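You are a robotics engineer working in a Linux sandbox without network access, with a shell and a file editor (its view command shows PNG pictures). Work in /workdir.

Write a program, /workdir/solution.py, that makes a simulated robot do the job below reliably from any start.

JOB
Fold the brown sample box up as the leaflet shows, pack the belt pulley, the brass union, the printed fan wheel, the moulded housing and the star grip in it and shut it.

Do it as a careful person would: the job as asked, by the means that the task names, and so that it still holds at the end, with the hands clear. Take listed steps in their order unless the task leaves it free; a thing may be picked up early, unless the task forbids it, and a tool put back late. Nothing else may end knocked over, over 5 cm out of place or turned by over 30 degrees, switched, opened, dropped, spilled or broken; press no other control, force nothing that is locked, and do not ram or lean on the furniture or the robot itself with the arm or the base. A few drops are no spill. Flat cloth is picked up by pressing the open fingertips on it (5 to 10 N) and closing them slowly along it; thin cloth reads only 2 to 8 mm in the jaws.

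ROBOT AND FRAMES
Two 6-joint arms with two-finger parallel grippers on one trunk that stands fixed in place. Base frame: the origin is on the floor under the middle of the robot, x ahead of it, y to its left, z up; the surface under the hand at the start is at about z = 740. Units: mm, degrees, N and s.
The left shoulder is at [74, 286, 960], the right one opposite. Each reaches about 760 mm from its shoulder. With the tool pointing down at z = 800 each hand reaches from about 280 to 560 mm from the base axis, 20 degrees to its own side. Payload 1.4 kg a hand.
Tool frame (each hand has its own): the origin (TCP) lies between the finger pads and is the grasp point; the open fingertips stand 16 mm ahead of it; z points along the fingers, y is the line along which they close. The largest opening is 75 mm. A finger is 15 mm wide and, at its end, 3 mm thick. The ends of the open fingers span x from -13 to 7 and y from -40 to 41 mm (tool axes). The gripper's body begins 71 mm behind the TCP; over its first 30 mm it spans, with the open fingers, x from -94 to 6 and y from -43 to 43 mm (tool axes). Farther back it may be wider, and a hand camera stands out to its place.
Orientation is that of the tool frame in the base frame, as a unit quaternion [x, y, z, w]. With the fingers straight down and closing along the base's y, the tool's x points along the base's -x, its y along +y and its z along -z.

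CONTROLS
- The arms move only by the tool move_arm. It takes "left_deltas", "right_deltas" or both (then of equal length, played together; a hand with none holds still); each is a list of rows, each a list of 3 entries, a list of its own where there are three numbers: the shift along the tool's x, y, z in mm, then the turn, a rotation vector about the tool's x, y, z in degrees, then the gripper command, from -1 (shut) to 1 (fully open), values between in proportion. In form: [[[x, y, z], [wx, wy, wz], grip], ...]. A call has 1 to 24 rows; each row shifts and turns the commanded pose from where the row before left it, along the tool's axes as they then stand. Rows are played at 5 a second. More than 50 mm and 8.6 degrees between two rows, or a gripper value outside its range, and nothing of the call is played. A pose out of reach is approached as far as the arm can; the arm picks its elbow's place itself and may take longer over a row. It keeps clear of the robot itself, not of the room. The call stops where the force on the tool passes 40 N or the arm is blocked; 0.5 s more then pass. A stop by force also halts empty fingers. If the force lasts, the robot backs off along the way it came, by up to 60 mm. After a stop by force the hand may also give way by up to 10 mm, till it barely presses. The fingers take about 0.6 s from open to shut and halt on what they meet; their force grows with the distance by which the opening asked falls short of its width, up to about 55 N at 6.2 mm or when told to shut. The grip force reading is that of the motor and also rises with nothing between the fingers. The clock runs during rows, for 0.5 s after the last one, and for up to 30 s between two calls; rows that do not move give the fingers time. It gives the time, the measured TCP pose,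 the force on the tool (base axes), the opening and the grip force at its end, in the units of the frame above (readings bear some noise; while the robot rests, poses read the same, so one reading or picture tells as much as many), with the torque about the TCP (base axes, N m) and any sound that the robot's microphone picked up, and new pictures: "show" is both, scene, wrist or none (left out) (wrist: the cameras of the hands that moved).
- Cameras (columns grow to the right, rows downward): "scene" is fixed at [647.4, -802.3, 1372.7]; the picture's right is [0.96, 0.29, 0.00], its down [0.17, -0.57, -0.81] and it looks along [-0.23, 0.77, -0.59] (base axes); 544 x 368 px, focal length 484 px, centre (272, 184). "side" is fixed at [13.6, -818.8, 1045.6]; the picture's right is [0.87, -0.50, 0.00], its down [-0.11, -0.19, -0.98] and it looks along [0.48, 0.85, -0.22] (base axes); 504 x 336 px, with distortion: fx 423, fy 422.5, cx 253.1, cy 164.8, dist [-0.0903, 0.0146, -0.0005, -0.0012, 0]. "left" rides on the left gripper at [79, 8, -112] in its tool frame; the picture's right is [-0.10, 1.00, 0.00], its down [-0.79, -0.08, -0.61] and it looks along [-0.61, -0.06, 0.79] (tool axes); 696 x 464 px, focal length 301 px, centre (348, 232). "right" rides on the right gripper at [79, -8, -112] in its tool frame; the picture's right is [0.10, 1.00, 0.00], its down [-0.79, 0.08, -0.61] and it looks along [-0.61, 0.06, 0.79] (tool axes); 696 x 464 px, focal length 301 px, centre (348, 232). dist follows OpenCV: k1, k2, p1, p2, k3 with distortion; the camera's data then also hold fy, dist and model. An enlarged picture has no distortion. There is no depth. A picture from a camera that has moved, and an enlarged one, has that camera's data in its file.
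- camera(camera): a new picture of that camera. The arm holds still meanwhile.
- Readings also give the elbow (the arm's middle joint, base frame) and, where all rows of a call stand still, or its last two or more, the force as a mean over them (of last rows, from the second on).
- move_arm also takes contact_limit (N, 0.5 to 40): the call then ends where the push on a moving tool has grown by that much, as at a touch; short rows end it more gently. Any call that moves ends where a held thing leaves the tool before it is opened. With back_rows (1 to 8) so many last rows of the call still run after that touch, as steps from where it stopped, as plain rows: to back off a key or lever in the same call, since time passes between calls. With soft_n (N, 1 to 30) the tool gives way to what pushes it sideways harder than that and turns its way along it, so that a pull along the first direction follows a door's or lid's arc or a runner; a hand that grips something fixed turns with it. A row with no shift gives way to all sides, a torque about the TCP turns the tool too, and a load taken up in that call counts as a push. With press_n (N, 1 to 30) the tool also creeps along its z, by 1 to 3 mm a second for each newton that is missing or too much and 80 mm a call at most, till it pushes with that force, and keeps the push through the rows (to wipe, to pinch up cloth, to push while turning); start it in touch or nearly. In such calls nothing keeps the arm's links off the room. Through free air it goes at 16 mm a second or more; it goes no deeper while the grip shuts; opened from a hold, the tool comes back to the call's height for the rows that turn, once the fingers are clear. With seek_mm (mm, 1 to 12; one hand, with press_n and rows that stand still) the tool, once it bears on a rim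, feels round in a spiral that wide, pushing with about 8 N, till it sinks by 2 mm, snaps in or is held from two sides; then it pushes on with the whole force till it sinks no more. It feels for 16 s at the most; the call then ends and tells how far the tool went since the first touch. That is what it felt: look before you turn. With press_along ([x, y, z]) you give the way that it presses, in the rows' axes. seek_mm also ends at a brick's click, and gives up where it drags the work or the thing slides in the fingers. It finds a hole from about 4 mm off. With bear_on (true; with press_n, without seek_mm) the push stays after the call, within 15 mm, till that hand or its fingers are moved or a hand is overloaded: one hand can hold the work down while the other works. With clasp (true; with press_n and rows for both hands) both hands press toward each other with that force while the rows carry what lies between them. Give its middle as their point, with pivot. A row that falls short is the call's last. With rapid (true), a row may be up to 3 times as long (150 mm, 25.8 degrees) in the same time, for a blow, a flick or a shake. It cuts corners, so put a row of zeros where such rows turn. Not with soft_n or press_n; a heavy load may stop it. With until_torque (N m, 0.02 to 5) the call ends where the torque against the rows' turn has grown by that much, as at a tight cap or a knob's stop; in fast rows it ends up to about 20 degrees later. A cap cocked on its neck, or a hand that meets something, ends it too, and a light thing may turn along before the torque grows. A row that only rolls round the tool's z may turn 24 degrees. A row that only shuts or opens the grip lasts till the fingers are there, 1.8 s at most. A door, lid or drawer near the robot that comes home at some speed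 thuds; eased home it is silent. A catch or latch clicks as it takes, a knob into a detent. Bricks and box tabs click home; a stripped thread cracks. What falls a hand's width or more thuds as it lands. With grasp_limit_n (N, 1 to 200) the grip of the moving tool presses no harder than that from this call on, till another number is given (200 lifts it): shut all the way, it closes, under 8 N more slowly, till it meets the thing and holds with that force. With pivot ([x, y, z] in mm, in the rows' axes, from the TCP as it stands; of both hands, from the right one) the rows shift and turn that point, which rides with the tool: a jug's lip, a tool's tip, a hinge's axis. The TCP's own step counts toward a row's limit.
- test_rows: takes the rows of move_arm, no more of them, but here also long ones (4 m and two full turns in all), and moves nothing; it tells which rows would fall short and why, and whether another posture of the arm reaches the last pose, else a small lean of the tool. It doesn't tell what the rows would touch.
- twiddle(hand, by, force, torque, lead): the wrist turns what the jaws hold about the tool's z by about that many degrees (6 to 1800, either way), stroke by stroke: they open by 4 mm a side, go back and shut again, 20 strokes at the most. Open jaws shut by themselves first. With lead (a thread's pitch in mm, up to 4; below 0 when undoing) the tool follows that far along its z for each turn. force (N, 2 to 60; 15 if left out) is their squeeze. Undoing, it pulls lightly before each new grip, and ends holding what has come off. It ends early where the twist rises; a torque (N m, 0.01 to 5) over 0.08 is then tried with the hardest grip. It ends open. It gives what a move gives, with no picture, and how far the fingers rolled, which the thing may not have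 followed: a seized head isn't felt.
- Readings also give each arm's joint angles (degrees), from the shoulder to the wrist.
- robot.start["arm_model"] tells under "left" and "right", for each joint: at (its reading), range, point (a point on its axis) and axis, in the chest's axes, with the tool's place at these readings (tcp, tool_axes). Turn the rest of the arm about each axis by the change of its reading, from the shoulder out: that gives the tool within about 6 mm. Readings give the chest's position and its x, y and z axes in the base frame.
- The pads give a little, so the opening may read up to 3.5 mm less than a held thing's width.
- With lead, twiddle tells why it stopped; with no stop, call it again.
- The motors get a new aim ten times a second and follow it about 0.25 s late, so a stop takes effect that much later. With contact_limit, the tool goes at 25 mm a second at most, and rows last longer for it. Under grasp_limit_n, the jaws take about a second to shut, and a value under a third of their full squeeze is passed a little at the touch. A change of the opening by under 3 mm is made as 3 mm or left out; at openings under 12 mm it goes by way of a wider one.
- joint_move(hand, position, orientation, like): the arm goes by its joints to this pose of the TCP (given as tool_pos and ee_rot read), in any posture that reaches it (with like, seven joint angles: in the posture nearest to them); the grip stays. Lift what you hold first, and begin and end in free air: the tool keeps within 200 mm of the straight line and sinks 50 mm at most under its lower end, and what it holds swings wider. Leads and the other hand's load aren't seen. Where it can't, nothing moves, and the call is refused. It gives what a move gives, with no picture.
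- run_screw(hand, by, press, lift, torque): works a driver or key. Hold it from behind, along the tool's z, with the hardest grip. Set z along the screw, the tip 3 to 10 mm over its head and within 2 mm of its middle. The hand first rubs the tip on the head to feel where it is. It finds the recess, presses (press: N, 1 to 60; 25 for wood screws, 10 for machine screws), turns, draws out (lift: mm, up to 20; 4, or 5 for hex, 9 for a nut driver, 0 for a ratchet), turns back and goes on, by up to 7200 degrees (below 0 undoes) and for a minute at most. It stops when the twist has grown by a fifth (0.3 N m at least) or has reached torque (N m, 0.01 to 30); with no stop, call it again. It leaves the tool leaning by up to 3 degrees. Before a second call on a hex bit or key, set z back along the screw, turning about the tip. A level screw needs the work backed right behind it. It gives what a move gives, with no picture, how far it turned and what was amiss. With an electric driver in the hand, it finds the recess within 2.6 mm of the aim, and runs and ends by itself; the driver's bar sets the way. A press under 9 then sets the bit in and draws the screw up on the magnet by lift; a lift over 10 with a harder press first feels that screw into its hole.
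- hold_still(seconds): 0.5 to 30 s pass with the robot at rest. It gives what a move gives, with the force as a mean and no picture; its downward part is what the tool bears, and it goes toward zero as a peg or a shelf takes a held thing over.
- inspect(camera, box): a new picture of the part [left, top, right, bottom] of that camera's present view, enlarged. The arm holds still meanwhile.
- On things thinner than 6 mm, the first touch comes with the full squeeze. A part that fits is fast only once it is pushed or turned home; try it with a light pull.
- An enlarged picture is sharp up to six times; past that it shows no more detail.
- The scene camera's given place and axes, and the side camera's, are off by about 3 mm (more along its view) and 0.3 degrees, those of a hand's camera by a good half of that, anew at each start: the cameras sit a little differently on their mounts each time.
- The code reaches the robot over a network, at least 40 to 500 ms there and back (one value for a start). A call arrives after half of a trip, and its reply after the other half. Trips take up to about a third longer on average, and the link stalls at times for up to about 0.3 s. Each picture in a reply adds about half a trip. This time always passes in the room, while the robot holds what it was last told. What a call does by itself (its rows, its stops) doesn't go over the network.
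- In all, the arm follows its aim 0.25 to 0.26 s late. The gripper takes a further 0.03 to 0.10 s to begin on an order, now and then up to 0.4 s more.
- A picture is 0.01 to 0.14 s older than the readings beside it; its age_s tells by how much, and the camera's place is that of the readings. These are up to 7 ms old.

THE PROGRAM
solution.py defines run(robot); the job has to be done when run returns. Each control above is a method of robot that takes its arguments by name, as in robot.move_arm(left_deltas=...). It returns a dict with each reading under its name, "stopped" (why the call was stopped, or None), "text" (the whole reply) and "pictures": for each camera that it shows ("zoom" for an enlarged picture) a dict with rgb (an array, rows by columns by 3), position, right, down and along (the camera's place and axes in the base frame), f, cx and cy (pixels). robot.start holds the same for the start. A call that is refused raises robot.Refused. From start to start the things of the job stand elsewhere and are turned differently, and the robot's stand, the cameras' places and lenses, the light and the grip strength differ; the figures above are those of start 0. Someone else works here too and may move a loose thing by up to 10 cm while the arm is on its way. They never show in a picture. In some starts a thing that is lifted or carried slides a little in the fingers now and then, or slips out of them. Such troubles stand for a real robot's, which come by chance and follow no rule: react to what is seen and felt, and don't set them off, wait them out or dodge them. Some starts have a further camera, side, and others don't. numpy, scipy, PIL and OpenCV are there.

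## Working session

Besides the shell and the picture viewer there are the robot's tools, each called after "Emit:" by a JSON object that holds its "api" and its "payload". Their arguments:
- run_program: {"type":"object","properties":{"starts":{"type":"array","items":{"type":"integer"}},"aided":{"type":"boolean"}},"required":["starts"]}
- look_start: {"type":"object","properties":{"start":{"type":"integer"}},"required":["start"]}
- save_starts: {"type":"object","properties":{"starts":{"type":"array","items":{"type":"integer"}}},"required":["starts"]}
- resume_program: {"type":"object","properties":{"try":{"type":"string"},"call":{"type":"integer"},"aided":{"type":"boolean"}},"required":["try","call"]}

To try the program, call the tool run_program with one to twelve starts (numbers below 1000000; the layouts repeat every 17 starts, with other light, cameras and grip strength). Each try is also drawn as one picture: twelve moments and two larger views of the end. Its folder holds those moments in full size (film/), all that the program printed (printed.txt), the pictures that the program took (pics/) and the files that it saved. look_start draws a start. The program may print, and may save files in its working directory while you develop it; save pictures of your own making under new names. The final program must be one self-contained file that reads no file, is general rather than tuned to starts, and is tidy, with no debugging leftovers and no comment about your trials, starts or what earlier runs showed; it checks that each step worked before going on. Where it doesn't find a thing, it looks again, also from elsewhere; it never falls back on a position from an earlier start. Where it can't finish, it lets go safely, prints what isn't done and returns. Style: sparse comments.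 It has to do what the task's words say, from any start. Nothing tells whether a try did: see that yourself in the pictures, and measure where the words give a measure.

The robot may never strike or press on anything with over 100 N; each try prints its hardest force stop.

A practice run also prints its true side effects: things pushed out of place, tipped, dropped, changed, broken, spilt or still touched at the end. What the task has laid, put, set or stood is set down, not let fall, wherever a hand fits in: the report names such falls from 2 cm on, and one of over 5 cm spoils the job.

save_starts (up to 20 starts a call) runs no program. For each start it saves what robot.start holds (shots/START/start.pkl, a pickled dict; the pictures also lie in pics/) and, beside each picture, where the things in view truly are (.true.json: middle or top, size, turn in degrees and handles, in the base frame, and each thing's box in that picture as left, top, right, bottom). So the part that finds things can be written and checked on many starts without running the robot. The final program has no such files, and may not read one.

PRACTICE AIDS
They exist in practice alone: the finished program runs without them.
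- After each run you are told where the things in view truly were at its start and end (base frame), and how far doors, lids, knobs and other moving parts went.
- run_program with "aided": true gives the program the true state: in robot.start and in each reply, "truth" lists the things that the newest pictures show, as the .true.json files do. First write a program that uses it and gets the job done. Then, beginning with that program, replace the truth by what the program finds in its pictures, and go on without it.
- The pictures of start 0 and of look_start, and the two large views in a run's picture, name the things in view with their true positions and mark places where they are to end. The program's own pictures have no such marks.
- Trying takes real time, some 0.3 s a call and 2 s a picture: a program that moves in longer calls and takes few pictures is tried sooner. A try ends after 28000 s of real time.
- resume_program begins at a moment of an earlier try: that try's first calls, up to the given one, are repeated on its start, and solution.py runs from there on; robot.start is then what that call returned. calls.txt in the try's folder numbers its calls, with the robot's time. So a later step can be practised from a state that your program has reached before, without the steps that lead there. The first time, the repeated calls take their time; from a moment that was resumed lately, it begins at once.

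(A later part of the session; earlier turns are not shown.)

```bash
cd /workdir && dev/sum 067
```

```text
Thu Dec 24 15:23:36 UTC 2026
== 067_start10 # shut 220 673 | 237 seen 88 92 | dB -14 3 0 0 | (31.2) 93.7
== 067_start11 # shut 246 808 | 263 seen 88 91 | dB 13 -2 -0 0 | 87.3 93.0
FAILED 154 the card is not between the fingers ['fold_tuck', 'holds_card', 'check']
162 recovered 348 3 -0 91 85 94 38 1 0 90 83 90 1 88 84 91 0 | dB 14 -3 0 0 |
== 067_start12 # shut 227 730 | 244 seen 88 91 | dB 5 1 -1 0 | (28.3) 93.1
== 067_start14 # pack 206 656 | FAILED 265 the box is not as expected ['pack', 'fetch', 'put', 'check'
SHORT 34 left hand out of reach, approached as far as the arm can: row 3 (row 3: the arm would meet the robot's body; short by 6.0
SHORT 35 left hand out of reach, approached as far as the arm can: row 1 (row 1: the arm would meet the robot's body; short by 12.
SHORT 36 left hand out of reach, approached as far as the arm can: row 1 (row 1: the arm would meet the robot's body; short by 18.
SHORT 37 left hand out of reach, approached as far as the arm can: row 1 (row 1: the arm would meet the robot's body; short by 19.
SHORT 38 left hand out of reach, approached as far as the arm can: row 1 (row 1: the arm would meet the robot's body; short by 4.0
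STOP 48 stopped in row 3 (right hand): the force on the tool passed its limit at 40 N (the readings are from after the stop); the 
FAILED 48 the arm was stopped ['straighten', 'track', 'go']
56 recovered 400 -5 -6 0 0 0 0 0 0 -0 0 -0 0 -0 0 0 0 | dB 3 -2 -0 0 |
FAILED 213 the box is not as expected ['pack', 'fetch', 'put', 'check']
222 recovered 347 1 1 88 85 94 35 0 65 91 84 91 81 90 84 92 77 | dB 3 -2 -1 0 |
FAILED 229 the box is not as expected ['pack', 'fetch', 'put', 'check']
238 recovered 347 1 1 88 85 94 35 0 65 90 84 90 81 89 84 92 77 | dB 2 -2 -1 0 |
== 067_start15 # shut 217 632 | 235 seen 87 92 | dB -6 -10 -1 0 | (28.1) 93.1
== 067_start16 # shut 231 714 | 249 seen 88 90 | dB 4 -5 -1 0 | (28.1) 93.2
FAILED 146 the card is not between the fingers ['fold_tuck', 'holds_card', 'check']
154 recovered 346 2 -0 88 85 94 39 -0 -1 89 84 90 2 88 84 91 0 | dB 5 -5 -1 0 |
== 067_start2 # front 108 304 | FAILED 172 the card is not between the fingers ['roll_front', 'holds_c
STOP 13 stopped in row 6 (left hand): the held thing left the tool; the commanded pose is now the measured one
13 slipped | 108 299 27 | F 3 -3 -1 w 11 | dB 3 -3 0 0 |
FAILED 128 the card is not between the fingers ['roll_front', 'holds_card', 'check']
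136 recovered 412 7 -0 49 30 67 0 0 -0 61 54 72 1 60 53 72 0 | dB 2 -2 0 0 |
FAILED 150 the card is not between the fingers ['roll_front', 'holds_card', 'check']
158 recovered 406 13 1 40 28 49 0 0 -0 72 56 72 2 66 57 76 0 | dB 5 -2 -0 0 |
FAILED 172 the card is not between the fingers ['roll_front', 'holds_card', 'check']
== 067_start3 # front 105 338 | FAILED 209 the card is not between the fingers ['roll_front', 'holds_c
FAILED 125 the card is not between the fingers ['roll_front', 'holds_card', 'check']
CLASH 127 hands 14
134 recovered 410 17 -6 49 20 76 0 -0 -0 76 61 72 2 59 55 97 0 | dB 1 -1 -0 0 |
FAILED 148 the card is not between the fingers ['roll_front', 'holds_card', 'check']
156 recovered 406 23 -5 41 17 56 0 -0 -0 72 57 73 2 66 57 78 0 | dB 3 -1 -1 0 |
FAILED 209 the card is not between the fingers ['roll_front', 'holds_card', 'check']
== 067_start4 # shut 233 798 | FAILED 290 the lid does not come down ['shut', 'swing_lid', 'check']
STOP 195 stopped in row 16 (right hand): the held thing left the tool; the commanded pose is now the measured one
195 slipped | -41 -265 27 | F -1 -1 -0 w 0 | dB -1 5 0 0 |
FAILED 246 the lid does not come down ['shut', 'swing_lid', 'check']
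254 recovered 288 -30 -10 89 85 94 45 20 64 89 86 91 78 89 86 92 97 | dB -3 4 1 0 |
FAILED 268 the lid does not come down ['shut', 'swing_lid', 'check']
276 recovered 296 -28 -5 89 85 94 45 21 64 90 86 91 79 89 85 92 97 | dB -4 4 0 0 |
FAILED 290 the lid does not come down ['shut', 'swing_lid', 'check']
== 067_start6 # shut 246 817 | 263 seen 88 91 | dB -6 -3 -1 0 | (29.0) 93.1
STOP 192 stopped in row 15 (left hand): the held thing left the tool; the commanded pose is now the measured one
192 slipped | -22 259 25 | F -0 0 -0 w 0 | dB -6 -1 -0 0 |
== 067_start8 # shut 221 656 | 238 seen 87 92 | dB 13 2 0 0 | (28.1) 93.2
STOP 110 stopped in row 3 (left hand): the held thing left the tool; the commanded pose is now the measured one
== 067_start9 # shut 227 713 | 245 seen 86 92 | dB 7 2 0 0 | (27.9) 94.2
```

```bash
cd /workdir && wc -l src/*.py dev/y.py && cat src/f_job.py
```

```text
  194 src/a_geom.py
   72 src/b_model.py
  336 src/c_see.py
  152 src/d_move.py
  875 src/f_job.py
   91 dev/y.py
 1720 total


# ---------------------------------------------------------------- the job

def touching(R, F, r, s, length, half=200, apart=0, y=0):
    """The pose, and the tool point, at which the finger at y touches the outside of the flap F with its tip at (r, s)."""
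    points = finger_points(2 * abs(y))
    points = points[points[:, 1] * y >= 0]
    M = pose(R, at(F, [r, s, 0]) - R @ (TIP + Y * y))
    P = at(inv(F) @ M, points)
    i = np.argmax(np.where((P[:, 0] < length) & (abs(P[:, 1]) < half), P[:, 2], -np.inf))
    return pose(None, -F[:3, 2] * (P[i, 2] + HALF_CARD + apart)) @ M, points[i]


def facing(z, x):
    return hand((0, 0, 0), z, x)[:3, :3]


def inward(k, dip):
    """Fingers pointing from that hand's side toward the middle, the camera toward the robot."""
    return facing(lean(-90 * SIGN[k], dip), -X)


def tip_at(R, p, width=0, push=(0, 0, 0), pt=TIP, **more):
    return Way(pose(R, p - R @ pt), width, push, pt, **more)


def spoke(k, angle):
    return A([0, SIGN[k] * cos(angle), sin(angle)])


def wing_grip(k, angle, width=0, r=18, lift=0, **more):
    """A grip on a wing of the lid, as if the lid lay flat."""
    p = A([188, 86 * SIGN[k], HALF_CARD]) + r * spoke(k, angle) + lift * spoke(k, angle + 90)
    return tip_at(facing(X * sin(10) - spoke(k, angle) * cos(10), -X), p, width, **more)


def wing_push(k, angle, force, dip=72, width=22, r=29, **more):
    """The outer finger pushing on a wing of the lid, as if the lid lay flat."""
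    p = at(wing_grip(k, angle, 0, r, -HALF_CARD).M, TIP)
    pad = A([0, width / 2 * SIGN[k], 16])
    return tip_at(wing_grip(k, dip).M[:3, :3], p, width, spoke(k, angle + 90) * force, pad, **more)


def legs(*steps):
    return {k: [step[k] for step in steps] for k in steps[0]}


# u: where along the box to look at the result; least: the angles that the creases must keep
Step = namedtuple('Step', 'name action u least', defaults=(None, {}))
SPOTS = [(-22, 50), (-22, -50), (-22, 0), (30, 25), (30, -25)]


class Job:
    def __init__(self, robot):
        self.robot = robot
        self.world = World(TABLE)
        self.hands = Hands(robot, self.world)
        self.home = pose(None, (402, 0, TABLE))
        self.views, self.agreed, self.holder = {}, {}, None
        self.spots, self.missed, self.slips = list(SPOTS), [], 0

    def go(self, plan, frame=None, **options):
        B = self.world.box() if frame is None else frame
        plan = {k: [w.seen_from(B) for w in (ways if isinstance(ways, list) else [ways])] for k, ways in plan.items()}
        audit(self, plan)  #D
        if not self.hands.move(plan, **options):
            raise (Slipped if 'left the tool' in self.hands.reply['stopped'] else Failed)('the arm was stopped')
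        if options.get('look'):
            for k in plan:
                self.look(k)

    def track(self, *steps):
        """Goes step by step, making up for what the soft arms have given way."""
        lead = dict.fromkeys(steps[0], np.zeros(3))
        for step in steps:
            self.go({k: way.shifted(lead[k]) for k, way in step.items()}, rest=1)
            for k, way in step.items():
                lag = at(way.M, way.pt) - at(self.here(k).M, way.pt)
                lead[k] = np.clip(lead[k] + .8 * lag, -20, 20)

    def travel(self, plan, ceiling=75, frame=None, carrying=False, **options):
        """Takes the hands over the box, and round each other, to these ways."""
        B = self.world.box() if frame is None else frame
        starts = {k: self.hands.where(k) for k in SIGN}
        ends = {k: plan[k].seen_from(B) if k in plan else Way(starts[k]) for k in SIGN}
        rim = self.world.rim()

        def between(k, t, out):
            q = ik(k, starts[k])[0] * (1 - t) + ik(k, ends[k].M)[0] * t
            p = at(starts[k], TIP) * (1 - t) + at(ends[k].M, TIP) * t
            if k in plan:
                p[1] += SIGN[k] * out * sin(180 * t)
                below = rim[np.linalg.norm(rim[:, :2] - p[:2], axis=1) < (58 if carrying else 50), 2]
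                p[2] = max(p[2], TABLE + ceiling, below.max(initial=0) + 18)
            way = tip_at(fk(k, q)[:3, :3], p, ends[k].width if t else None, speed=40)
            home = unit([60 - p[0], 300 * SIGN[k] - p[1], 0])
            return way.shifted(home * max(0, 6 - 1.1 * ik(k, way.M)[1]))
        for out in range(0, 151, 30):
            gaps = [gap(*(between(k, t, out).M for k in SIGN)) for t in np.linspace(0, 1, 13)]
            if min(gaps[1:-1]) > min(35, gaps[0], gaps[-1]) - 1:
                break
        stages = max(5, int(max(apart(starts[k], ends[k].M) for k in plan) / 20) * carrying)
        ways = {k: [between(k, t, out) for t in np.linspace(0, 1, stages)] + [ends[k]] for k in plan}
        for k in self.hands.lost & set(plan):
            self.go({k: ways[k][0]}, np.eye(4), carrying=carrying)
            self.hands.resync(k)
        self.go(ways, np.eye(4), carrying=carrying, **options)

    def look(self, k):
        view = self.views[k] = self.hands.view(k)
        before = spy_look(self, view)  #D
        if self.hands.reply[k + '_width'] > 74:
            self.world.fit_mount(view)
        votes = self.world.update(view)
        self.agreed[k] = agrees(votes)
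        spy_looked(self, view, before, votes)  #D

    def arrive(self, plan, **options):
        """Travels there and makes sure that the box is as believed."""
        for _ in range(2):
            B = self.world.box()
            self.travel(plan, look=True, **options)
            check(any(self.agreed[k] for k in plan), 'the box is not as expected')
            if apart(B, self.world.box()) < 15:
                break

    def holds_card(self, k):
        check(1 < self.hands.reply[k + '_width'] < 14, 'the card is not between the fingers')

    def here(self, k):
        return Way(inv(self.world.box()) @ self.hands.where(k))

    def flap(self, name, angle):
        return flap_frame(name, {**self.world.angles(), name: angle})

    def survey(self, stations):
        frame = pose(None, np.clip(self.world.box()[:3, 3], [340, -70, 0], [450, 70, 2000]))
        for p, z, x in stations:
            self.go({k: Way(hand(A(p) * [1, s, 1], z * [1, s, 1], A(x) * [1, s, 1]), 75, swing=True, speed=40)
                     for k, s in SIGN.items()}, frame, look=True)

    def parts_seen(self, k, on_card=False):
        view = self.views[k]
        C = self.world.camera(view)
        box = view.silhouette(inv(C) @ self.world.box(), folded(self.world.angles()))
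        parts = find_parts(view, C, self.world.box()[2, 3], box, on_card)
        print('parts', k[0], *[I(middle(p)) + ',' for p in parts])  #D
        return parts

    def find_box(self, mm, deg, *hands):
        pic = self.robot.camera(camera='scene')['pictures']['scene']
        shots = [(pic, camera_pose(pic))] + [(self.views[k].pic, self.world.camera(self.views[k])) for k in hands]
        self.world.place(search_box(shots, self.world.angles(), self.world.box(), mm, deg))
        self.world.loosen(15, 4)

    def calibrate(self):
        self.world.place(self.home)
        self.find_box(260, 60)
        self.survey([([-60, 150, 170], lean(-20, 85), [-1, .3, 0]), ([-20, 150, 110], lean(-80, 60), [0, 1, 0]),
                     ([-20, 145, 130], lean(0, 72), [-.25, 1, 0]), ([0, 110, 90], lean(-60, 70), [-.2, -1, 0])])
        check(all(self.agreed.values()), 'the box was not found')
        rep(self, 'calibrated')  #D

    def withdraw(self):
        """Lowers what a hand may carry, eases both hands, lets go and draws them up and away."""
        for k in SIGN:
            if self.hands.width[k] == 0 and self.hands.reply[k + '_width'] > 15:
                way = Way(self.hands.where(k), speed=6)
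                self.hands.move({k: way.shifted(Z * (TABLE + 5 - at(way.M, TIP)[2]))}, rest=2)
        self.hands.limit, self.holder = 200, None
        for _ in range(3):
            ways = {k: Way(self.hands.where(k), speed=10) for k in SIGN}
            wide = {k: min(75, self.hands.reply[k + '_width'] + 14 * (self.hands.reply[k + '_width'] > 1)) for k in SIGN}
            out = {k: w.shifted(-35 * w.M[:3, 2] * (w.M[2, 3] < TABLE + 150), width=wide[k]) for k, w in ways.items()}
            if self.hands.move({k: [w, w.but(width=wide[k]), w.but(width=wide[k]), out[k]] for k, w in ways.items()}):
                break
        self.hands.lost = set(SIGN)
        self.travel({k: self.station(k, 290, 290) for k in SIGN}, 150, np.eye(4))

    def refold(self, names, hands):
        for name in names:
            gain = self.world.refold([self.views[k] for k in hands], *(('back', 'lid') if name == 'lid' else [name]))
            if gain > 450: print('  refold', name, round(gain), round(self.world.angle(name)), *self.robot.a(name))  #D

    def recover(self, step):
        """After a mishap: finds the box and its creases anew, and puts it back in its place."""
        self.withdraw()
        self.world.loosen(15, 5)
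        for name in step.least:
            self.world.expect(name, self.world.angle(name), 6)
        for x in (340, 290, 390):
            self.scan(*SIGN, x=x, y=230)
            if not all(self.agreed.values()):
                self.find_box(130, 40, *SIGN)
            elif x != 340:
                break
            self.refold(FLAPS, SIGN)
        rep(self, f'recovered {I(self.world.x[36:38])} {I(self.world.x[41:])}')  #D
        if step.u is not None and not self.at_home(20, 7):
            if not self.has_tray():
                self.clear()
            self.straighten()
        self.overlook(step.u or 0)

    def has_tray(self):
        return self.world.angle('front') > 75

    def station(self, k, x, y):
        return Way(hand([x, y * SIGN[k], 900], lean(-90 * SIGN[k], 85), -X + Y * SIGN[k] * .3), 75, swing=True, speed=40)

    def scan(self, *hands, x=290, y=290):
        """Looks down on the table beside the box."""
        self.go({k: self.station(k, x, y) for k in hands}, np.eye(4), look=True)

    def clear(self):
        """Moves the parts that lie where the hands will work farther out."""
        self.scan(*SIGN, y=230)
        for k, s in SIGN.items():
            for _ in range(8):
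                parts, on_card = [], self.slips > 0 and self.world.angle('left side') < 20
                for x in (290, 390):
                    self.scan(k, x=x, y=230)
                    parts += [p for p in self.parts_seen(k, on_card) if is_new(p, parts)]
                near = [p for p in parts if middle(p)[1] * s < 205 and self.can_take(k, p)]
                if not near:
                    break
                self.fetch(k, near[0], parts, self.set_aside, on_card)
            self.scan(k)

    def set_aside(self, k, way, others):
        taken = np.vstack([self.world.rim()[:, :2]] + others)
        spots = np.mgrid[290:500:10, 230:400:10].reshape(2, -1).T * [1, SIGN[k]]
        shifts = [A([*d, 0]) for d in spots[cdist(spots, taken).min(1) > 52] - at(way.M, TIP)[:2]]
        goal = way.shifted(min(shifts, key=lambda d: np.linalg.norm(d) - 10 * min(room(k, way.shifted(d).M) - 8, 0)))
        self.travel({k: goal.shifted(Z * 24)}, 28, np.eye(4), carrying=True)
        self.set_down(k, goal.shifted(Z * -.5), np.eye(4))

    def at_home(self, mm, deg):
        D = inv(self.home) @ self.world.box()
        return np.linalg.norm(D[:2, 3]) < mm and abs(turn_of(D)[2]) < deg

    def straighten(self):
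        """Slides the box to where both hands can work on it."""
        for _ in range(4):
            if self.at_home(8, 2.5):
                return
            if self.has_tray():
                self.slide(self.home)
                self.let_go()
                self.overlook()
                continue
            B, flat = self.world.box(), all(self.world.angle(f'{k} side') < 6 for k in SIGN)
            u = np.clip(385 - B[0, 3], -150 if flat else -45, 45)
            spots = {k: A([u, s * (110 if flat and u > -105 else 58), 2.8]) for k, s in SIGN.items()}
            self.arrive({k: tip_at(B[:3, :3].T @ inward(k, 65), p + Z * 60) for k, p in spots.items()})
            B = inv(self.home) @ self.world.box()
            self.world.place(self.home)

            def ways(t, up=0, press=0, drag=0, **more):
                return {k: tip_at(inward(k, 65), at(blend(B, np.eye(4), t, np.zeros(3)), p) + Z * up, 0,
                                  unit(p - at(B, p) + 1e-6) * drag - Z * press, speed=10, **more) for k, p in spots.items()}
            self.go(legs(ways(0, 20), ways(0), ways(0, 0, 6)))
            self.track(*[ways(t, 0, 6, 1.8) for t in (.4, .8, 1, 1)])
            self.go(legs(ways(1, 0, 6), ways(1), ways(1, 30)))
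            self.world.loosen(12, 5)
            self.overlook()
            rep(self, f'straight {I(self.world.x[36:42])}')  #D
        check(self.at_home(15, 5), 'the box would not slide to its place')

    def hold(self, k, u, v, push=(0, 0, -15), dip=52, R=None):
        """Ways that put a fingertip on flat card and press it to the table."""
        R, p = inward(k, dip) if R is None else R, A([u, v, 4.4])
        return [tip_at(R, p + Z * 55), tip_at(R, p, speed=10), tip_at(R, p, push=push, speed=10)]

    def let_up(self, k, rise=45):
        way = self.here(k)
        return [way.but(speed=8), way.shifted(Z * 12, speed=5), way.shifted(Z * rise)]

    def tip_by_edge(self, k):
        """Lifts the blank by the friction of one pad on its edge, till the far side wall keeps a bend."""
        o, s = OTHER[k], SIGN[k]
        R = inward(k, 83)
        pad = A([0, 35 * np.sign(R[1, 1] * s), 16])
        crease = A([30, -s * 91.3, HALF_CARD])

        def edge(angle, out=0, up=0, press=0, down=0, **more):
            T = rot(X, s * angle)
            lift = (.2 + 1.3 * min(angle / 12, 1)) * (press > 0) - down
            return tip_at(R, crease + T @ [0, s * (228.2 + out), up - HALF_CARD], 70, T @ [0, -s * press, lift], pad, **more)
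        hold = self.hold(o, 30, -s * 116, (0, s, -17))
        self.arrive({o: hold[0], k: edge(0, 8, 30)})
        self.go({o: hold[1:], k: edge(0, 8, 30)})
        for press in (7.5, 7.5, 8.5, 6, 7.5):
            self.go({k: [edge(0, 7, 6, speed=15), edge(0, 7, down=2, speed=5)]})
            self.go({k: edge(0, press=press, down=2, speed=8), o: hold[2].but(push=(0, (press - 3.5) * s, -17))}, rest=1)
            rep(self, 'in', k, pad)  #D
            self.go({k: [edge(0, press=press, speed=5)] + [edge(a, press=press, speed=v) for a, v in ((2, 5), (12, 14), (24, 14), (36, 14))]})
            rep(self, 'top', k, pad, [f'{o} side', f'{o} wing'], zoom=([0, 0, 50], 330))  #D
            if at(self.here(k).M, pad)[1] * s > 76:
                break
            self.go({k: [edge(36, 25), edge(0, 14, 40)], o: hold[2]})
        else:
            raise Failed('the blank keeps slipping off the finger')
        self.go({k: [edge(22, press=4, speed=12), edge(13, press=4, down=1.3, speed=12), edge(12, speed=8), edge(12, 12, speed=8)], o: hold[2]})
< truncated lines 314-619 >
...)), ('right', push('left', 174, 0))):
            s = SIGN[k]
            self.go({OTHER[k]: hold.but(push=(0, 2.5 * s, -16)), k: push(k, 66, 2, 68, 14, speed=4)})
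            self.track(*[{k: push(k, a, 5.8, speed=5)} for a in (80, 100, 120, 140)])
            self.go({k: [push(k, 158, 5.8, speed=5), push(k, 174, 12, speed=5)], OTHER[k]: hold.but(push=(0, s, -12))}, rest=2)
            rep(self, 'flat', k, names=names, zoom=([120, 0, 60], 260))  #D
        self.go(legs(*[both(1, push, a, f, speed=8) for a, f in ((160, 3), (130, 1.5), (105, .5), (90, 0))],
                     both(1, grip, 80, 22, 22, 4), both(1, grip, 80, 0, 22)), rest=2)
        self.go(legs(*[both(t, grip, 80, 0, 22, speed=15) for t in (.66, .33, 0)]), rest=1)
        rep(self, 'rocked back', 'left', names=names, zoom=([120, 0, 60], 260))  #D
        self.go(legs(both(0, grip, 80, 26, 22), both(0, grip, 80, 26, 22), both(0, grip, 80, 26, 62)))
        self.world.expect('back', self.world.angle('back') - 4, 3)
        for k in SIGN:
            self.world.expect(f'{k} wing', 82, 4)
        rep(self, 'rest', names=names, zoom=([120, 0, 60], 260))  #D

    def nudge_wings(self):
        """Leaves both wings leaning in, so that they will pass between the side walls."""
        def push(angle, force=0, r=20, **more):
            return self.at_wings(0, wing_push, angle, force, 72, 0, r, **more)
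        names = ['left wing', 'right wing', 'back', 'lid', 'tuck']  #D
        self.travel(push(66, r=56), ceiling=110)
        self.go(legs(push(45, speed=12), push(80, .6, speed=5), push(96, 1.5, speed=5), push(108, 2.2, speed=5)), rest=2)
        rep(self, 'nudged', 'left', names=names, zoom=([120, 0, 60], 260))  #D
        self.go(legs(push(100, .5, 36, speed=8), push(94, r=62)))
        self.world.expect('back', self.world.angle('back') - 2, 3)
        for k in SIGN:
            self.world.expect(f'{k} wing', 98, 4)

    def can_take(self, k, part):
        x, y = middle(part) * [1, SIGN[k]]
        return x > 180 and y > 0 and np.hypot(x - 60, y - 300) < 600 and sum(not is_new(part, [p]) for p in self.missed) < 3

    def grasp(self, k, part, others):
        """The way to take a part across a narrow side, with room for the fingers and the arm."""
        level = self.world.box()[2, 3]
        obstacles = np.vstack([self.world.rim()] + [np.c_[p, np.full(len(p), level + 18)] for p in others])
        options = []
        for azimuth in range(0, 360, 5):
            R = facing(-Z, lean(azimuth, 0))
            flat = part @ R[:2, :2]
            centre = R[:2, :2] @ (flat.min(0) + flat.max(0)) / 2
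            width = np.ptp(flat[:, 1])
            for tilt, spare in ((0, 20), (0, 10), (15, 20), (30, 20)):
                way = tip_at(R @ rot(Y, -tilt), A([*centre, level + 3.5 + tilt / 20]), min(75, width + spare))
                cost = width + tilt / 2 - spare * .7 + abs(ik(k, way.M)[0][5] - 40) / 40 - 3 * min(room(k, way.M) - 8, 0)
                cost -= min(at(way.M, HULL)[:, 0].min() - 185, 0) + 2 * min(clearance(way.M, way.width, obstacles), 8)
                options.append((cost, way))
        return min(options, key=lambda option: option[0])[1]

    def pick(self, k, part, parts, on_card):
        """The way in which the hand has taken the part, and the other parts."""
        way = self.grasp(k, part, [p for p in parts if p is not part])
        self.travel({k: way.shifted(Z * 66, width=75)}, 70, np.eye(4), look=True)
        seen = self.parts_seen(k, on_card)
        others = [p for p in seen + parts if is_new(p, [part])]
        for part in [p for p in seen if not is_new(p, [part])][:1]:
            way = self.grasp(k, part, others)
            self.go({k: [way.shifted(Z * 66), way.shifted(Z * 30), way.but(speed=10)]}, np.eye(4), rest=1)
            if apart(self.hands.where(k), way.M) < 10:
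                self.hands.squeeze(k, 25)
                rep(self, f'took {I(middle(part))} {way.width:.0f}', k)  #D
                if self.hands.reply[k + '_width'] > 10:
                    return way.but(width=0), others
            self.go({k: [way.but(speed=8), way, way.shifted(Z * 66)]}, np.eye(4))
        return None, others

    def fetch(self, k, part, parts, deliver, on_card=False):
        """Picks the part up and delivers it. False if it has slipped out on the way."""
        B = self.world.box()
        u, v, _ = at(inv(B), [*middle(part), TABLE])
        if self.has_tray() and u > 70 and abs(v) < 140:
            self.slide(B @ pose(None, -Y * np.sign(v) * (160 - abs(v))))
            self.let_go()
            self.scan(*SIGN)
        way, others = self.pick(k, part, parts, on_card)
        if way is None:
            self.missed.append(part)
            return True
        try:
            deliver(k, way, others)
            return True
        except Slipped:
            rep(self, 'slipped', k)  #D
            self.slips += 1
            check(self.slips < 12, 'the parts keep slipping out of the fingers')
            way = Way(self.hands.where(k))
            self.go({k: [way, way.shifted(Z * (TABLE + 90 - way.M[2, 3]))]}, np.eye(4))
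            return False
        finally:
            self.hands.limit = 200

    def set_down(self, k, way, frame=None):
        self.go({k: [way.shifted(Z * 12, speed=12), way.but(speed=5, push=-2 * Z)]}, frame, rest=2, carrying=True)
        rep(self, 'put', k)  #D
        if self.hands.reply[k + '_width'] < 10:
            raise Slipped('the hand is empty')
        check(at(self.here(k).M, TIP)[2] < 22, 'the part cannot be set down')
        way = way.but(width=self.hands.reply[k + '_width'] + 9)
        self.go({k: [way.but(push=-2 * Z)] * 3 + [way, way.shifted(Z * 20, speed=10), way.shifted(Z * 62)]}, frame)

    def put(self, k, way, _):
        s, R = SIGN[k], way.M[:3, :3]
        u, v = max(self.spots, key=lambda spot: spot[1] * s)
        goal = tip_at(rot(Z, 90 * s - np.degrees(np.arctan2(R[1, 0], R[0, 0]))) @ R, A([u, v, at(way.M, TIP)[2] - TABLE + 2.8]), 0)
        if not self.in_tray(way.M[:2, 3]):
            self.travel({k: goal.shifted([0, 160 * s - v, 22])}, 28, carrying=True, look=True)
            check(self.agreed[k], 'the box is not as expected')
        self.travel({k: goal.shifted(Z * 22)}, 28, carrying=True)
        self.set_down(k, goal)
        self.spots.remove((u, v))

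    def in_tray(self, p):
        return (abs(at(inv(self.world.box()), [*p, TABLE])[:2]) < [80, 91]).all()

    def tidy_tray(self):
        """Picks up what has fallen into the tray and sets it down in a free place."""
        for k, s in [*SIGN.items()] * 2:
            self.travel({k: tip_at(facing(-Z, Y * s), A([0, 10 * s, 105]), 75)}, look=True)
            seen = self.parts_seen(k, True)
            packed = at(self.world.box(), [(*spot, 0) for spot in SPOTS if spot not in self.spots] + [(0, 999, 0)])[:, :2]
            strays = [p for p in seen if self.in_tray(middle(p)) and cdist([middle(p)], packed).min() > 22]
            mine = [p for p in strays if self.can_take(k, p)]
            if mine and self.spots:
                self.fetch(k, mine[0], seen, self.put, True)
            self.scan(k)
            if k == 'right' and not strays:
                break

    def pack(self):
        self.scan(*SIGN)
        for x, y in ((290, 290), (400, 260), (300, 400), (270, 200), (420, 420), (470, 250)):
            for k in SIGN:
                while self.spots:
                    self.scan(k, x=x, y=y)
                    seen = self.parts_seen(k)
                    mine = [p for p in seen if self.can_take(k, p) and not self.in_tray(middle(p))]
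                    if not mine:
                        break
                    if not self.fetch(k, mine[0], seen, self.put):
                        self.scan(*SIGN)
                        self.tidy_tray()
        check(not self.spots, 'not all parts were found')

    def swing_lid(self):
        """One hand holds the tray; the other, astride the lid, swings it over and guides the tuck in."""
        k, o = 'right', 'left'
        s = SIGN[k]

        def astride(back, lid, force=0, gap=0, **more):
            azimuth, dip, roll, r, v = (np.interp(back + lid, [40, 100, 112, 150], values) for values in (
                [68, 90, 90, 90], [28, 52, 52, 52], [40, 0, 0, -12], [100, 94, 94, 97], [58, 58, 58, -52]))
            z = lean(-s * azimuth, dip)
            R = facing(z, s * np.cross(lean(0, roll), z))
            F = flap_frame('lid', {**self.world.angles(), 'back': back, 'lid': lid})
            M, pt = touching(R, F, r, v * np.sign(F[1, 1]) * s, 127.5, 87.5, gap, 37.5 * np.sign(R[0, 1]))
            return Way(M, 75, F[:3, 2] * force, pt, **more)

        def shoehorn(u, z, roll, back, down):
            """The front pad's lower corner at u, z, while the rear finger bears on the lid."""
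            R = facing(-Y * s * cos(52) - rot(Y, -roll) @ Z * sin(52), Y * s)
            corner = A([4, -37.5 * np.sign(R[0, 1]), 15])
            return tip_at(R, A([u, -52 * s, z]), 75, (back, 0, -down), corner, torque=Y * .075 * down, speed=4)

        def hold(push=(0, 0, 0), up=0):
            return tip_at(facing(lean(100 * s, 28), -X), A([-30, -s * (87.5 + up / 2), 47 + up]), 0, push, speed=8)
        back, lid = self.world.angle('back'), self.world.angle('lid')
        start = astride(back, lid, gap=10)
        names = ['back', 'lid', 'tuck', 'left wing', 'right wing']  #D
        self.travel({k: start.shifted([-15, 45 * s, 15]), o: hold(up=20)}, ceiling=130)
        self.go({k: start.but(speed=12), o: [hold(), hold((1.5, 0, -14))]})
        rep(self, 'astride', o, names=names, zoom=([120, 0, 60], 260))  #D
        self.go({k: [astride(a, max(lid, 5), 1.3, speed=12) for a in (50, 65, 80, 90) if a > back]
                 + [astride(90, max(lid, 22), 2.2, speed=10)]})
        rep(self, 'upright', o, names=names)  #D
        self.go({k: [astride(90, max(lid, a), 1.7, speed=10) for a in (35, 48, 60, 64)], o: hold((.5, .7 * s, -14))})
        rep(self, f'l64 {I(self.here(k).M[:3, 3] - astride(90, 64).M[:3, 3])}', o, names=names, zoom=([0, 0, 70], 260))  #D
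        check(apart(self.here(k).M, astride(90, 64).M) < 24, 'the lid does not come down')

        def pads():
            corner = shoehorn(0, 0, 0, 0, 0).pt
            return at(self.here(k).M, [corner, corner * [1, -1, 1]])
        self.go({k: shoehorn(-84, 77, 12, 0, 2), o: hold((0, 0, -16))})
        for force in (.4, 1.3, 2.2, 3.1):
            self.go({k: shoehorn(-53, 65, 12, force, 2.5)}, rest=1)
            rep(self, f'push {force} {I(pads().ravel())}', k, names=names, zoom=([-20, 0, 60], 220))  #D
            if pads()[0, 0] > -56:
                break
        self.go({k: [shoehorn(-54, 58, 13, force - 2, 3.5), shoehorn(-53, 44, 13, -1.8, 5)]}, rest=1)
        rep(self, f'down {I(pads().ravel())}', k, names=names, zoom=([-20, 0, 60], 220))  #D
        self.go({k: shoehorn(-65, 46, 10, -3.5, 3.5)}, rest=1)
        rep(self, f'forth {I(pads().ravel())}', k, names=names, zoom=([-20, 0, 60], 220))  #D
        self.go({k: [shoehorn(-68, 57, 0, -3, 3.5), shoehorn(-85, 60, -2, -2, 2.5)]}, rest=1)
        rep(self, f'off {I(pads().ravel())}', k, names=names, zoom=([-20, 0, 60], 220))  #D
        self.go({o: [hold(), hold(up=30), hold(up=70)], k: [shoehorn(-85, 63, -2, -1, 1), shoehorn(-88, 82, -2, 0, 0)]})
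        rep(self, 'up', k, names=names, zoom=([-20, 0, 60], 220))  #D

    def shut(self):
        k = 'right'
        if not self.at_home(20, 7):
            self.straighten()
        if self.world.angle('lid') < 28:
            self.nudge_wings()
            self.overlook(70)
            rep(self, 'looked', 'left', names=['left wing', 'right wing', 'back'], zoom=([120, 0, 60], 260))  #D
        R, spot = facing(lean(-90 * SIGN[k], 65), Y * SIGN[k]), A([-52, 0, 50])
        if self.world.angle('lid') < 74:
            self.swing_lid()
        else:
            self.travel({k: tip_at(R, spot + Z * 55, 26)})
        self.go({k: [tip_at(R, spot + Z * up, 26, -Z * f, speed=v) for up, f, v in ((35, 0, 15), (0, 3, 5), (0, 10, 4))]}, rest=2)
        rep(self, 'pressed', k, names=['back', 'lid', 'tuck', 'left wing', 'right wing'], zoom=([-20, 0, 60], 220))  #D
        self.go({k: [tip_at(R, spot + Z * up, 26, speed=v) for up, v in ((2, 5), (14, 5), (60, 30))]})
        for name, angle in (('back', 90), ('lid', 92), ('tuck', 87)):
            self.world.expect(name, angle, 3)

    def steps(self):
        return [Step('find the box', self.calibrate),
                Step('make room', self.clear),
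                Step('straighten the blank', self.straighten),
                *[Step(f'raise the {k} side', partial(self.raise_side, k), 0, {f'{k} side': 50}) for k in SIGN],
                *[Step(f'fold the {k} ears in', partial(self.fold_ears, k), 0, {f'{k} front ear': 40, f'{k} back ear': 50}) for k in SIGN],
                Step('roll the front wall', self.roll_front, 0, {'front': 80, 'top': 60, 'inner': 60}),
                Step('square the back ears', self.square_ears, 60, {f'{k} back ear': 81 for k in SIGN}),
                Step('raise the back wall', self.raise_back, 90, {'back': 20}),
                Step('fold the tuck', self.fold_tuck, 90, {'tuck': 45}),
                Step('fold the wings', self.fold_wings, 90, {f'{k} wing': 62 for k in SIGN}),
                Step('pack the parts', self.pack, 70),
                Step('shut the lid', self.shut, 0, {'back': 80, 'lid': 85})]

    def reached(self, step):
        return all(self.world.angle(name) > angle for name, angle in step.least.items())

    def attempt(self, step, tries=4):
        """Does the step and sees whether it has worked. Gives the trouble if it cannot be done."""
        for i in range(tries):
            try:
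                if i:
                    self.recover(step)
                if not (i and step.least and self.reached(step)):
                    step.action()
                if step.u is not None:
                    self.overlook(step.u)
                    self.refold(step.least, [k for k in SIGN if k != self.holder])
                    rep(self, 'seen ' + I(map(self.world.angle, step.least)), names=step.least)  #D
                    check(self.reached(step), 'the card has sprung back')
                return None
            except (Failed, self.robot.Refused, np.linalg.LinAlgError) as error:
                trouble = str(error)
                failed(self, i, error)  #D
        return trouble


def run(robot):
    job = Job(robot)
    steps, trouble = job.steps(), None
    while steps and not trouble:
        trouble = job.attempt(steps[0])
        steps = steps[trouble is None:]
    with suppress(Failed, robot.Refused):
        job.withdraw() if trouble else job.scan(*SIGN)
    if trouble:
        print(f'Gave up: {trouble}. Not done: {", ".join(step.name for step in steps)}.')
    else:
        print('The box is folded, packed and shut.')
```

```bash
cd /workdir && cat src/d_move.py
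```

```text
# ---------------------------------------------------------------- moving

class Way:
    """A true tool pose to pass, with the push (at the tool point pt) and the twist to be exerted there."""

    def __init__(self, M, width=None, push=(0, 0, 0), pt=TIP, torque=(0, 0, 0), speed=30, swing=False):
        self.M, self.width, self.speed, self.swing = M, width, speed, swing
        self.push, self.pt, self.torque = A(push, float), A(pt, float), A(torque, float)

    def but(self, **changes):
        return Way(**{**vars(self), **changes})

    def moved(self, D, **changes):
        return self.but(M=D @ self.M, **changes)

    def shifted(self, d, **changes):
        return self.moved(pose(None, d), **changes)

    def seen_from(self, B):
        return self.moved(B, push=B[:3, :3] @ self.push, torque=B[:3, :3] @ self.torque)

    def load(self, k, q):
        joints, M = chain(k, q)
        p = at(M, self.pt)
        return A([axis @ (np.cross(p - J[:3, 3], self.push) / 1000 + self.torque) for axis, J in joints])


class Hands:
    def __init__(self, robot, world):
        self.robot, self.world, self.reply = robot, world, robot.start
        self.sent = {k: self.reading(k) for k in SIGN}
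        self.width = {k: self.reply[k + '_width'] for k in SIGN}
        self.drift = {k: np.zeros(6) for k in SIGN}
        self.aim = {k: ik(k, self.sent[k])[0] for k in SIGN}
        self.load = {k: np.zeros(6) for k in SIGN}
        self.clicks, self.limit, self.lost = 0, 200, set()

    def reading(self, k):
        return pose(Rotation.from_quat(self.reply[k + '_ee_rot']).as_matrix(), self.reply[k + '_tool_pos'])

    def joints(self, k):
        q = ik(k, self.reading(k))[0]
        return q + sag(k, q) + .08 * (q - ik(k, self.sent[k])[0]) - [.1 * self.drift[k][0], 0, 0, 0, 0, 0]

    def where(self, k):
        return self.world.tool(k, self.joints(k))

    def bearing(self, k):
        """The force that the hand exerts."""
        return -A(self.reply[k + '_ft_force'])

    def view(self, k):
        pic = self.reply['pictures'].get(k) or self.robot.camera(camera=k)['pictures'][k]
        return View(k, pic, self.reading(k), self.joints(k), self.reply[k + '_width'])

    def leg(self, k, way):
        """The way from the present aim as a function of 0..1, and the rows it needs."""
        q0, q1, load0 = self.aim[k], self.world.joints(k, way.M), self.load[k]
        M0, M1, load1 = fk(k, q0), fk(k, q1), way.load(k, q1)

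        def point(t):
            q = q0 + (q1 - q0) * t if way.swing else ik(k, blend(M0, M1, t, way.pt))[0]
            return q, load0 + (load1 - load0) * t
        marks = [fk(k, q + load / STIFF) for q, load in map(point, np.linspace(0, 1, 7))]
        steps = [inv(a) @ b for a, b in zip(marks, marks[1:])]
        need = 6 * max(max(np.linalg.norm(D[:3, 3]) / way.speed,
                           np.linalg.norm(turn_of(D)) / min(7.2, 1.5 + way.speed / 3)) for D in steps)
        return point, max(1, int(np.ceil(need)))

    def move(self, plan, rest=0, look=False, **options):
        """plan: for each hand a list of ways, played leg by leg together. False if the arm was stopped."""
        plan = {k: ways if isinstance(ways, list) else [ways] for k, ways in plan.items()}
        rows = {k: [] for k in plan}
        for i in range(max(map(len, plan.values()))):
            ways = {k: ways[min(i, len(ways) - 1)] for k, ways in plan.items()}
            legs = {k: self.leg(k, way) for k, way in ways.items()}
            n = max(need for _, need in legs.values())
            for k, way in ways.items():
                first = self.width[k]
                change = 0 if way.width is None else way.width - first
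                stages = max(1, abs(change) // 3.5)
                for j in range(n):
                    self.width[k] = first + change * np.ceil(stages * (j + 1) / n) / stages
                    q, self.load[k] = legs[k][0]((j + 1) / n)
                    self.drift[k] = np.clip(self.drift[k] + (q - self.aim[k]) / .3, -1, 1)
                    self.aim[k] = q
                    q = q + 1.08 * self.load[k] / STIFF + FRICTION * self.drift[k]
                    rows[k].append((fk(k, np.clip(q, *LIMITS)), self.width[k]))
        return self.play({k: r + r[-1:] * (3 if look else rest) for k, r in rows.items()}, look, **options)

    def squeeze(self, k, force):
        self.width[k], self.limit = 0, force
        self.send({k: [(self.sent[k], 0)] * 4})

    def commanded(self, k):
        """The commanded pose as the motors' effort gives it away."""
        q = ik(k, self.reading(k))[0]
        effort = Way(None, push=self.bearing(k), pt=np.zeros(3), torque=-A(self.reply[k + '_ft_torque']))
        return fk(k, q + effort.load(k, q) / STIFF)

    def resync(self, k):
        """In free air: makes sure that the robot's commanded pose is the one reckoned with here."""
        M = self.sent[k]
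        try:
            self.reply = self.robot.joint_move(hand=k, position=M[:3, 3].tolist(), like=list(self.reply[k + '_joint angles']),
                                               orientation=Rotation.from_matrix(M[:3, :3]).as_quat().tolist())
            self.lost.discard(k)
        except self.robot.Refused:
            print('  resync refused', k)  #D
            pass

    def send(self, rows, **options):
        for k in rows:
            options[k + '_deltas'] = []
            for M, width in rows[k]:
                D = inv(self.sent[k]) @ M
                d = np.r_[D[:3, 3], turn_of(D)]
                d /= max(1, np.linalg.norm(d[:3]) / 49, np.linalg.norm(d[3:]) / 8.5)
                self.sent[k] = self.sent[k] @ twist(d)
                options[k + '_deltas'].append([d[:3].tolist(), d[3:].tolist(), float(np.clip(width / 37.5 - 1, -1, 1))])
        self.reply = self.robot.move_arm(grasp_limit_n=self.limit, **options)
        self.clicks += str(self.reply.get('heard')).count('click')

    def play(self, rows, look, carrying=False):
        """Plays the rows, taking up the thread again where the controller has cut in."""
        done, total, patience = 0, max(map(len, rows.values())), 4
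        while done < total:
            last = done + 24 >= total
            self.send({k: r[done:done + 24] for k, r in rows.items()}, **({'show': 'wrist'} if look and last else {}))
            stop = self.reply['stopped']
            if stop:
                self.lost = set(SIGN) - set(rows)
                for k in SIGN:
                    if k in rows or apart(self.commanded(k), self.reading(k)) < apart(self.commanded(k), self.sent[k]) - 15:
                        self.sent[k] = self.reading(k)
                patience -= 1
                if carrying or 'left the tool' not in stop or patience < 0:
                    for k in rows:
                        self.aim[k], self.load[k] = ik(k, self.sent[k])[0], np.zeros(6)
                    return False
                done = min(done + int(re.search(r'row (\d+)', stop)[1]) - 1, max(0, total - 3))
                continue
            done += 24
            for k in rows:
                if re.search(k + ' hand out of reach', self.reply['text']):
                    self.sent[k] = self.commanded(k)
                    self.lost.add(k)
                    if last and patience > 3:
                        rows, done, total, patience = {k: r[-1:] * 4 for k, r in rows.items()}, 0, 4, 3
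        return True
```

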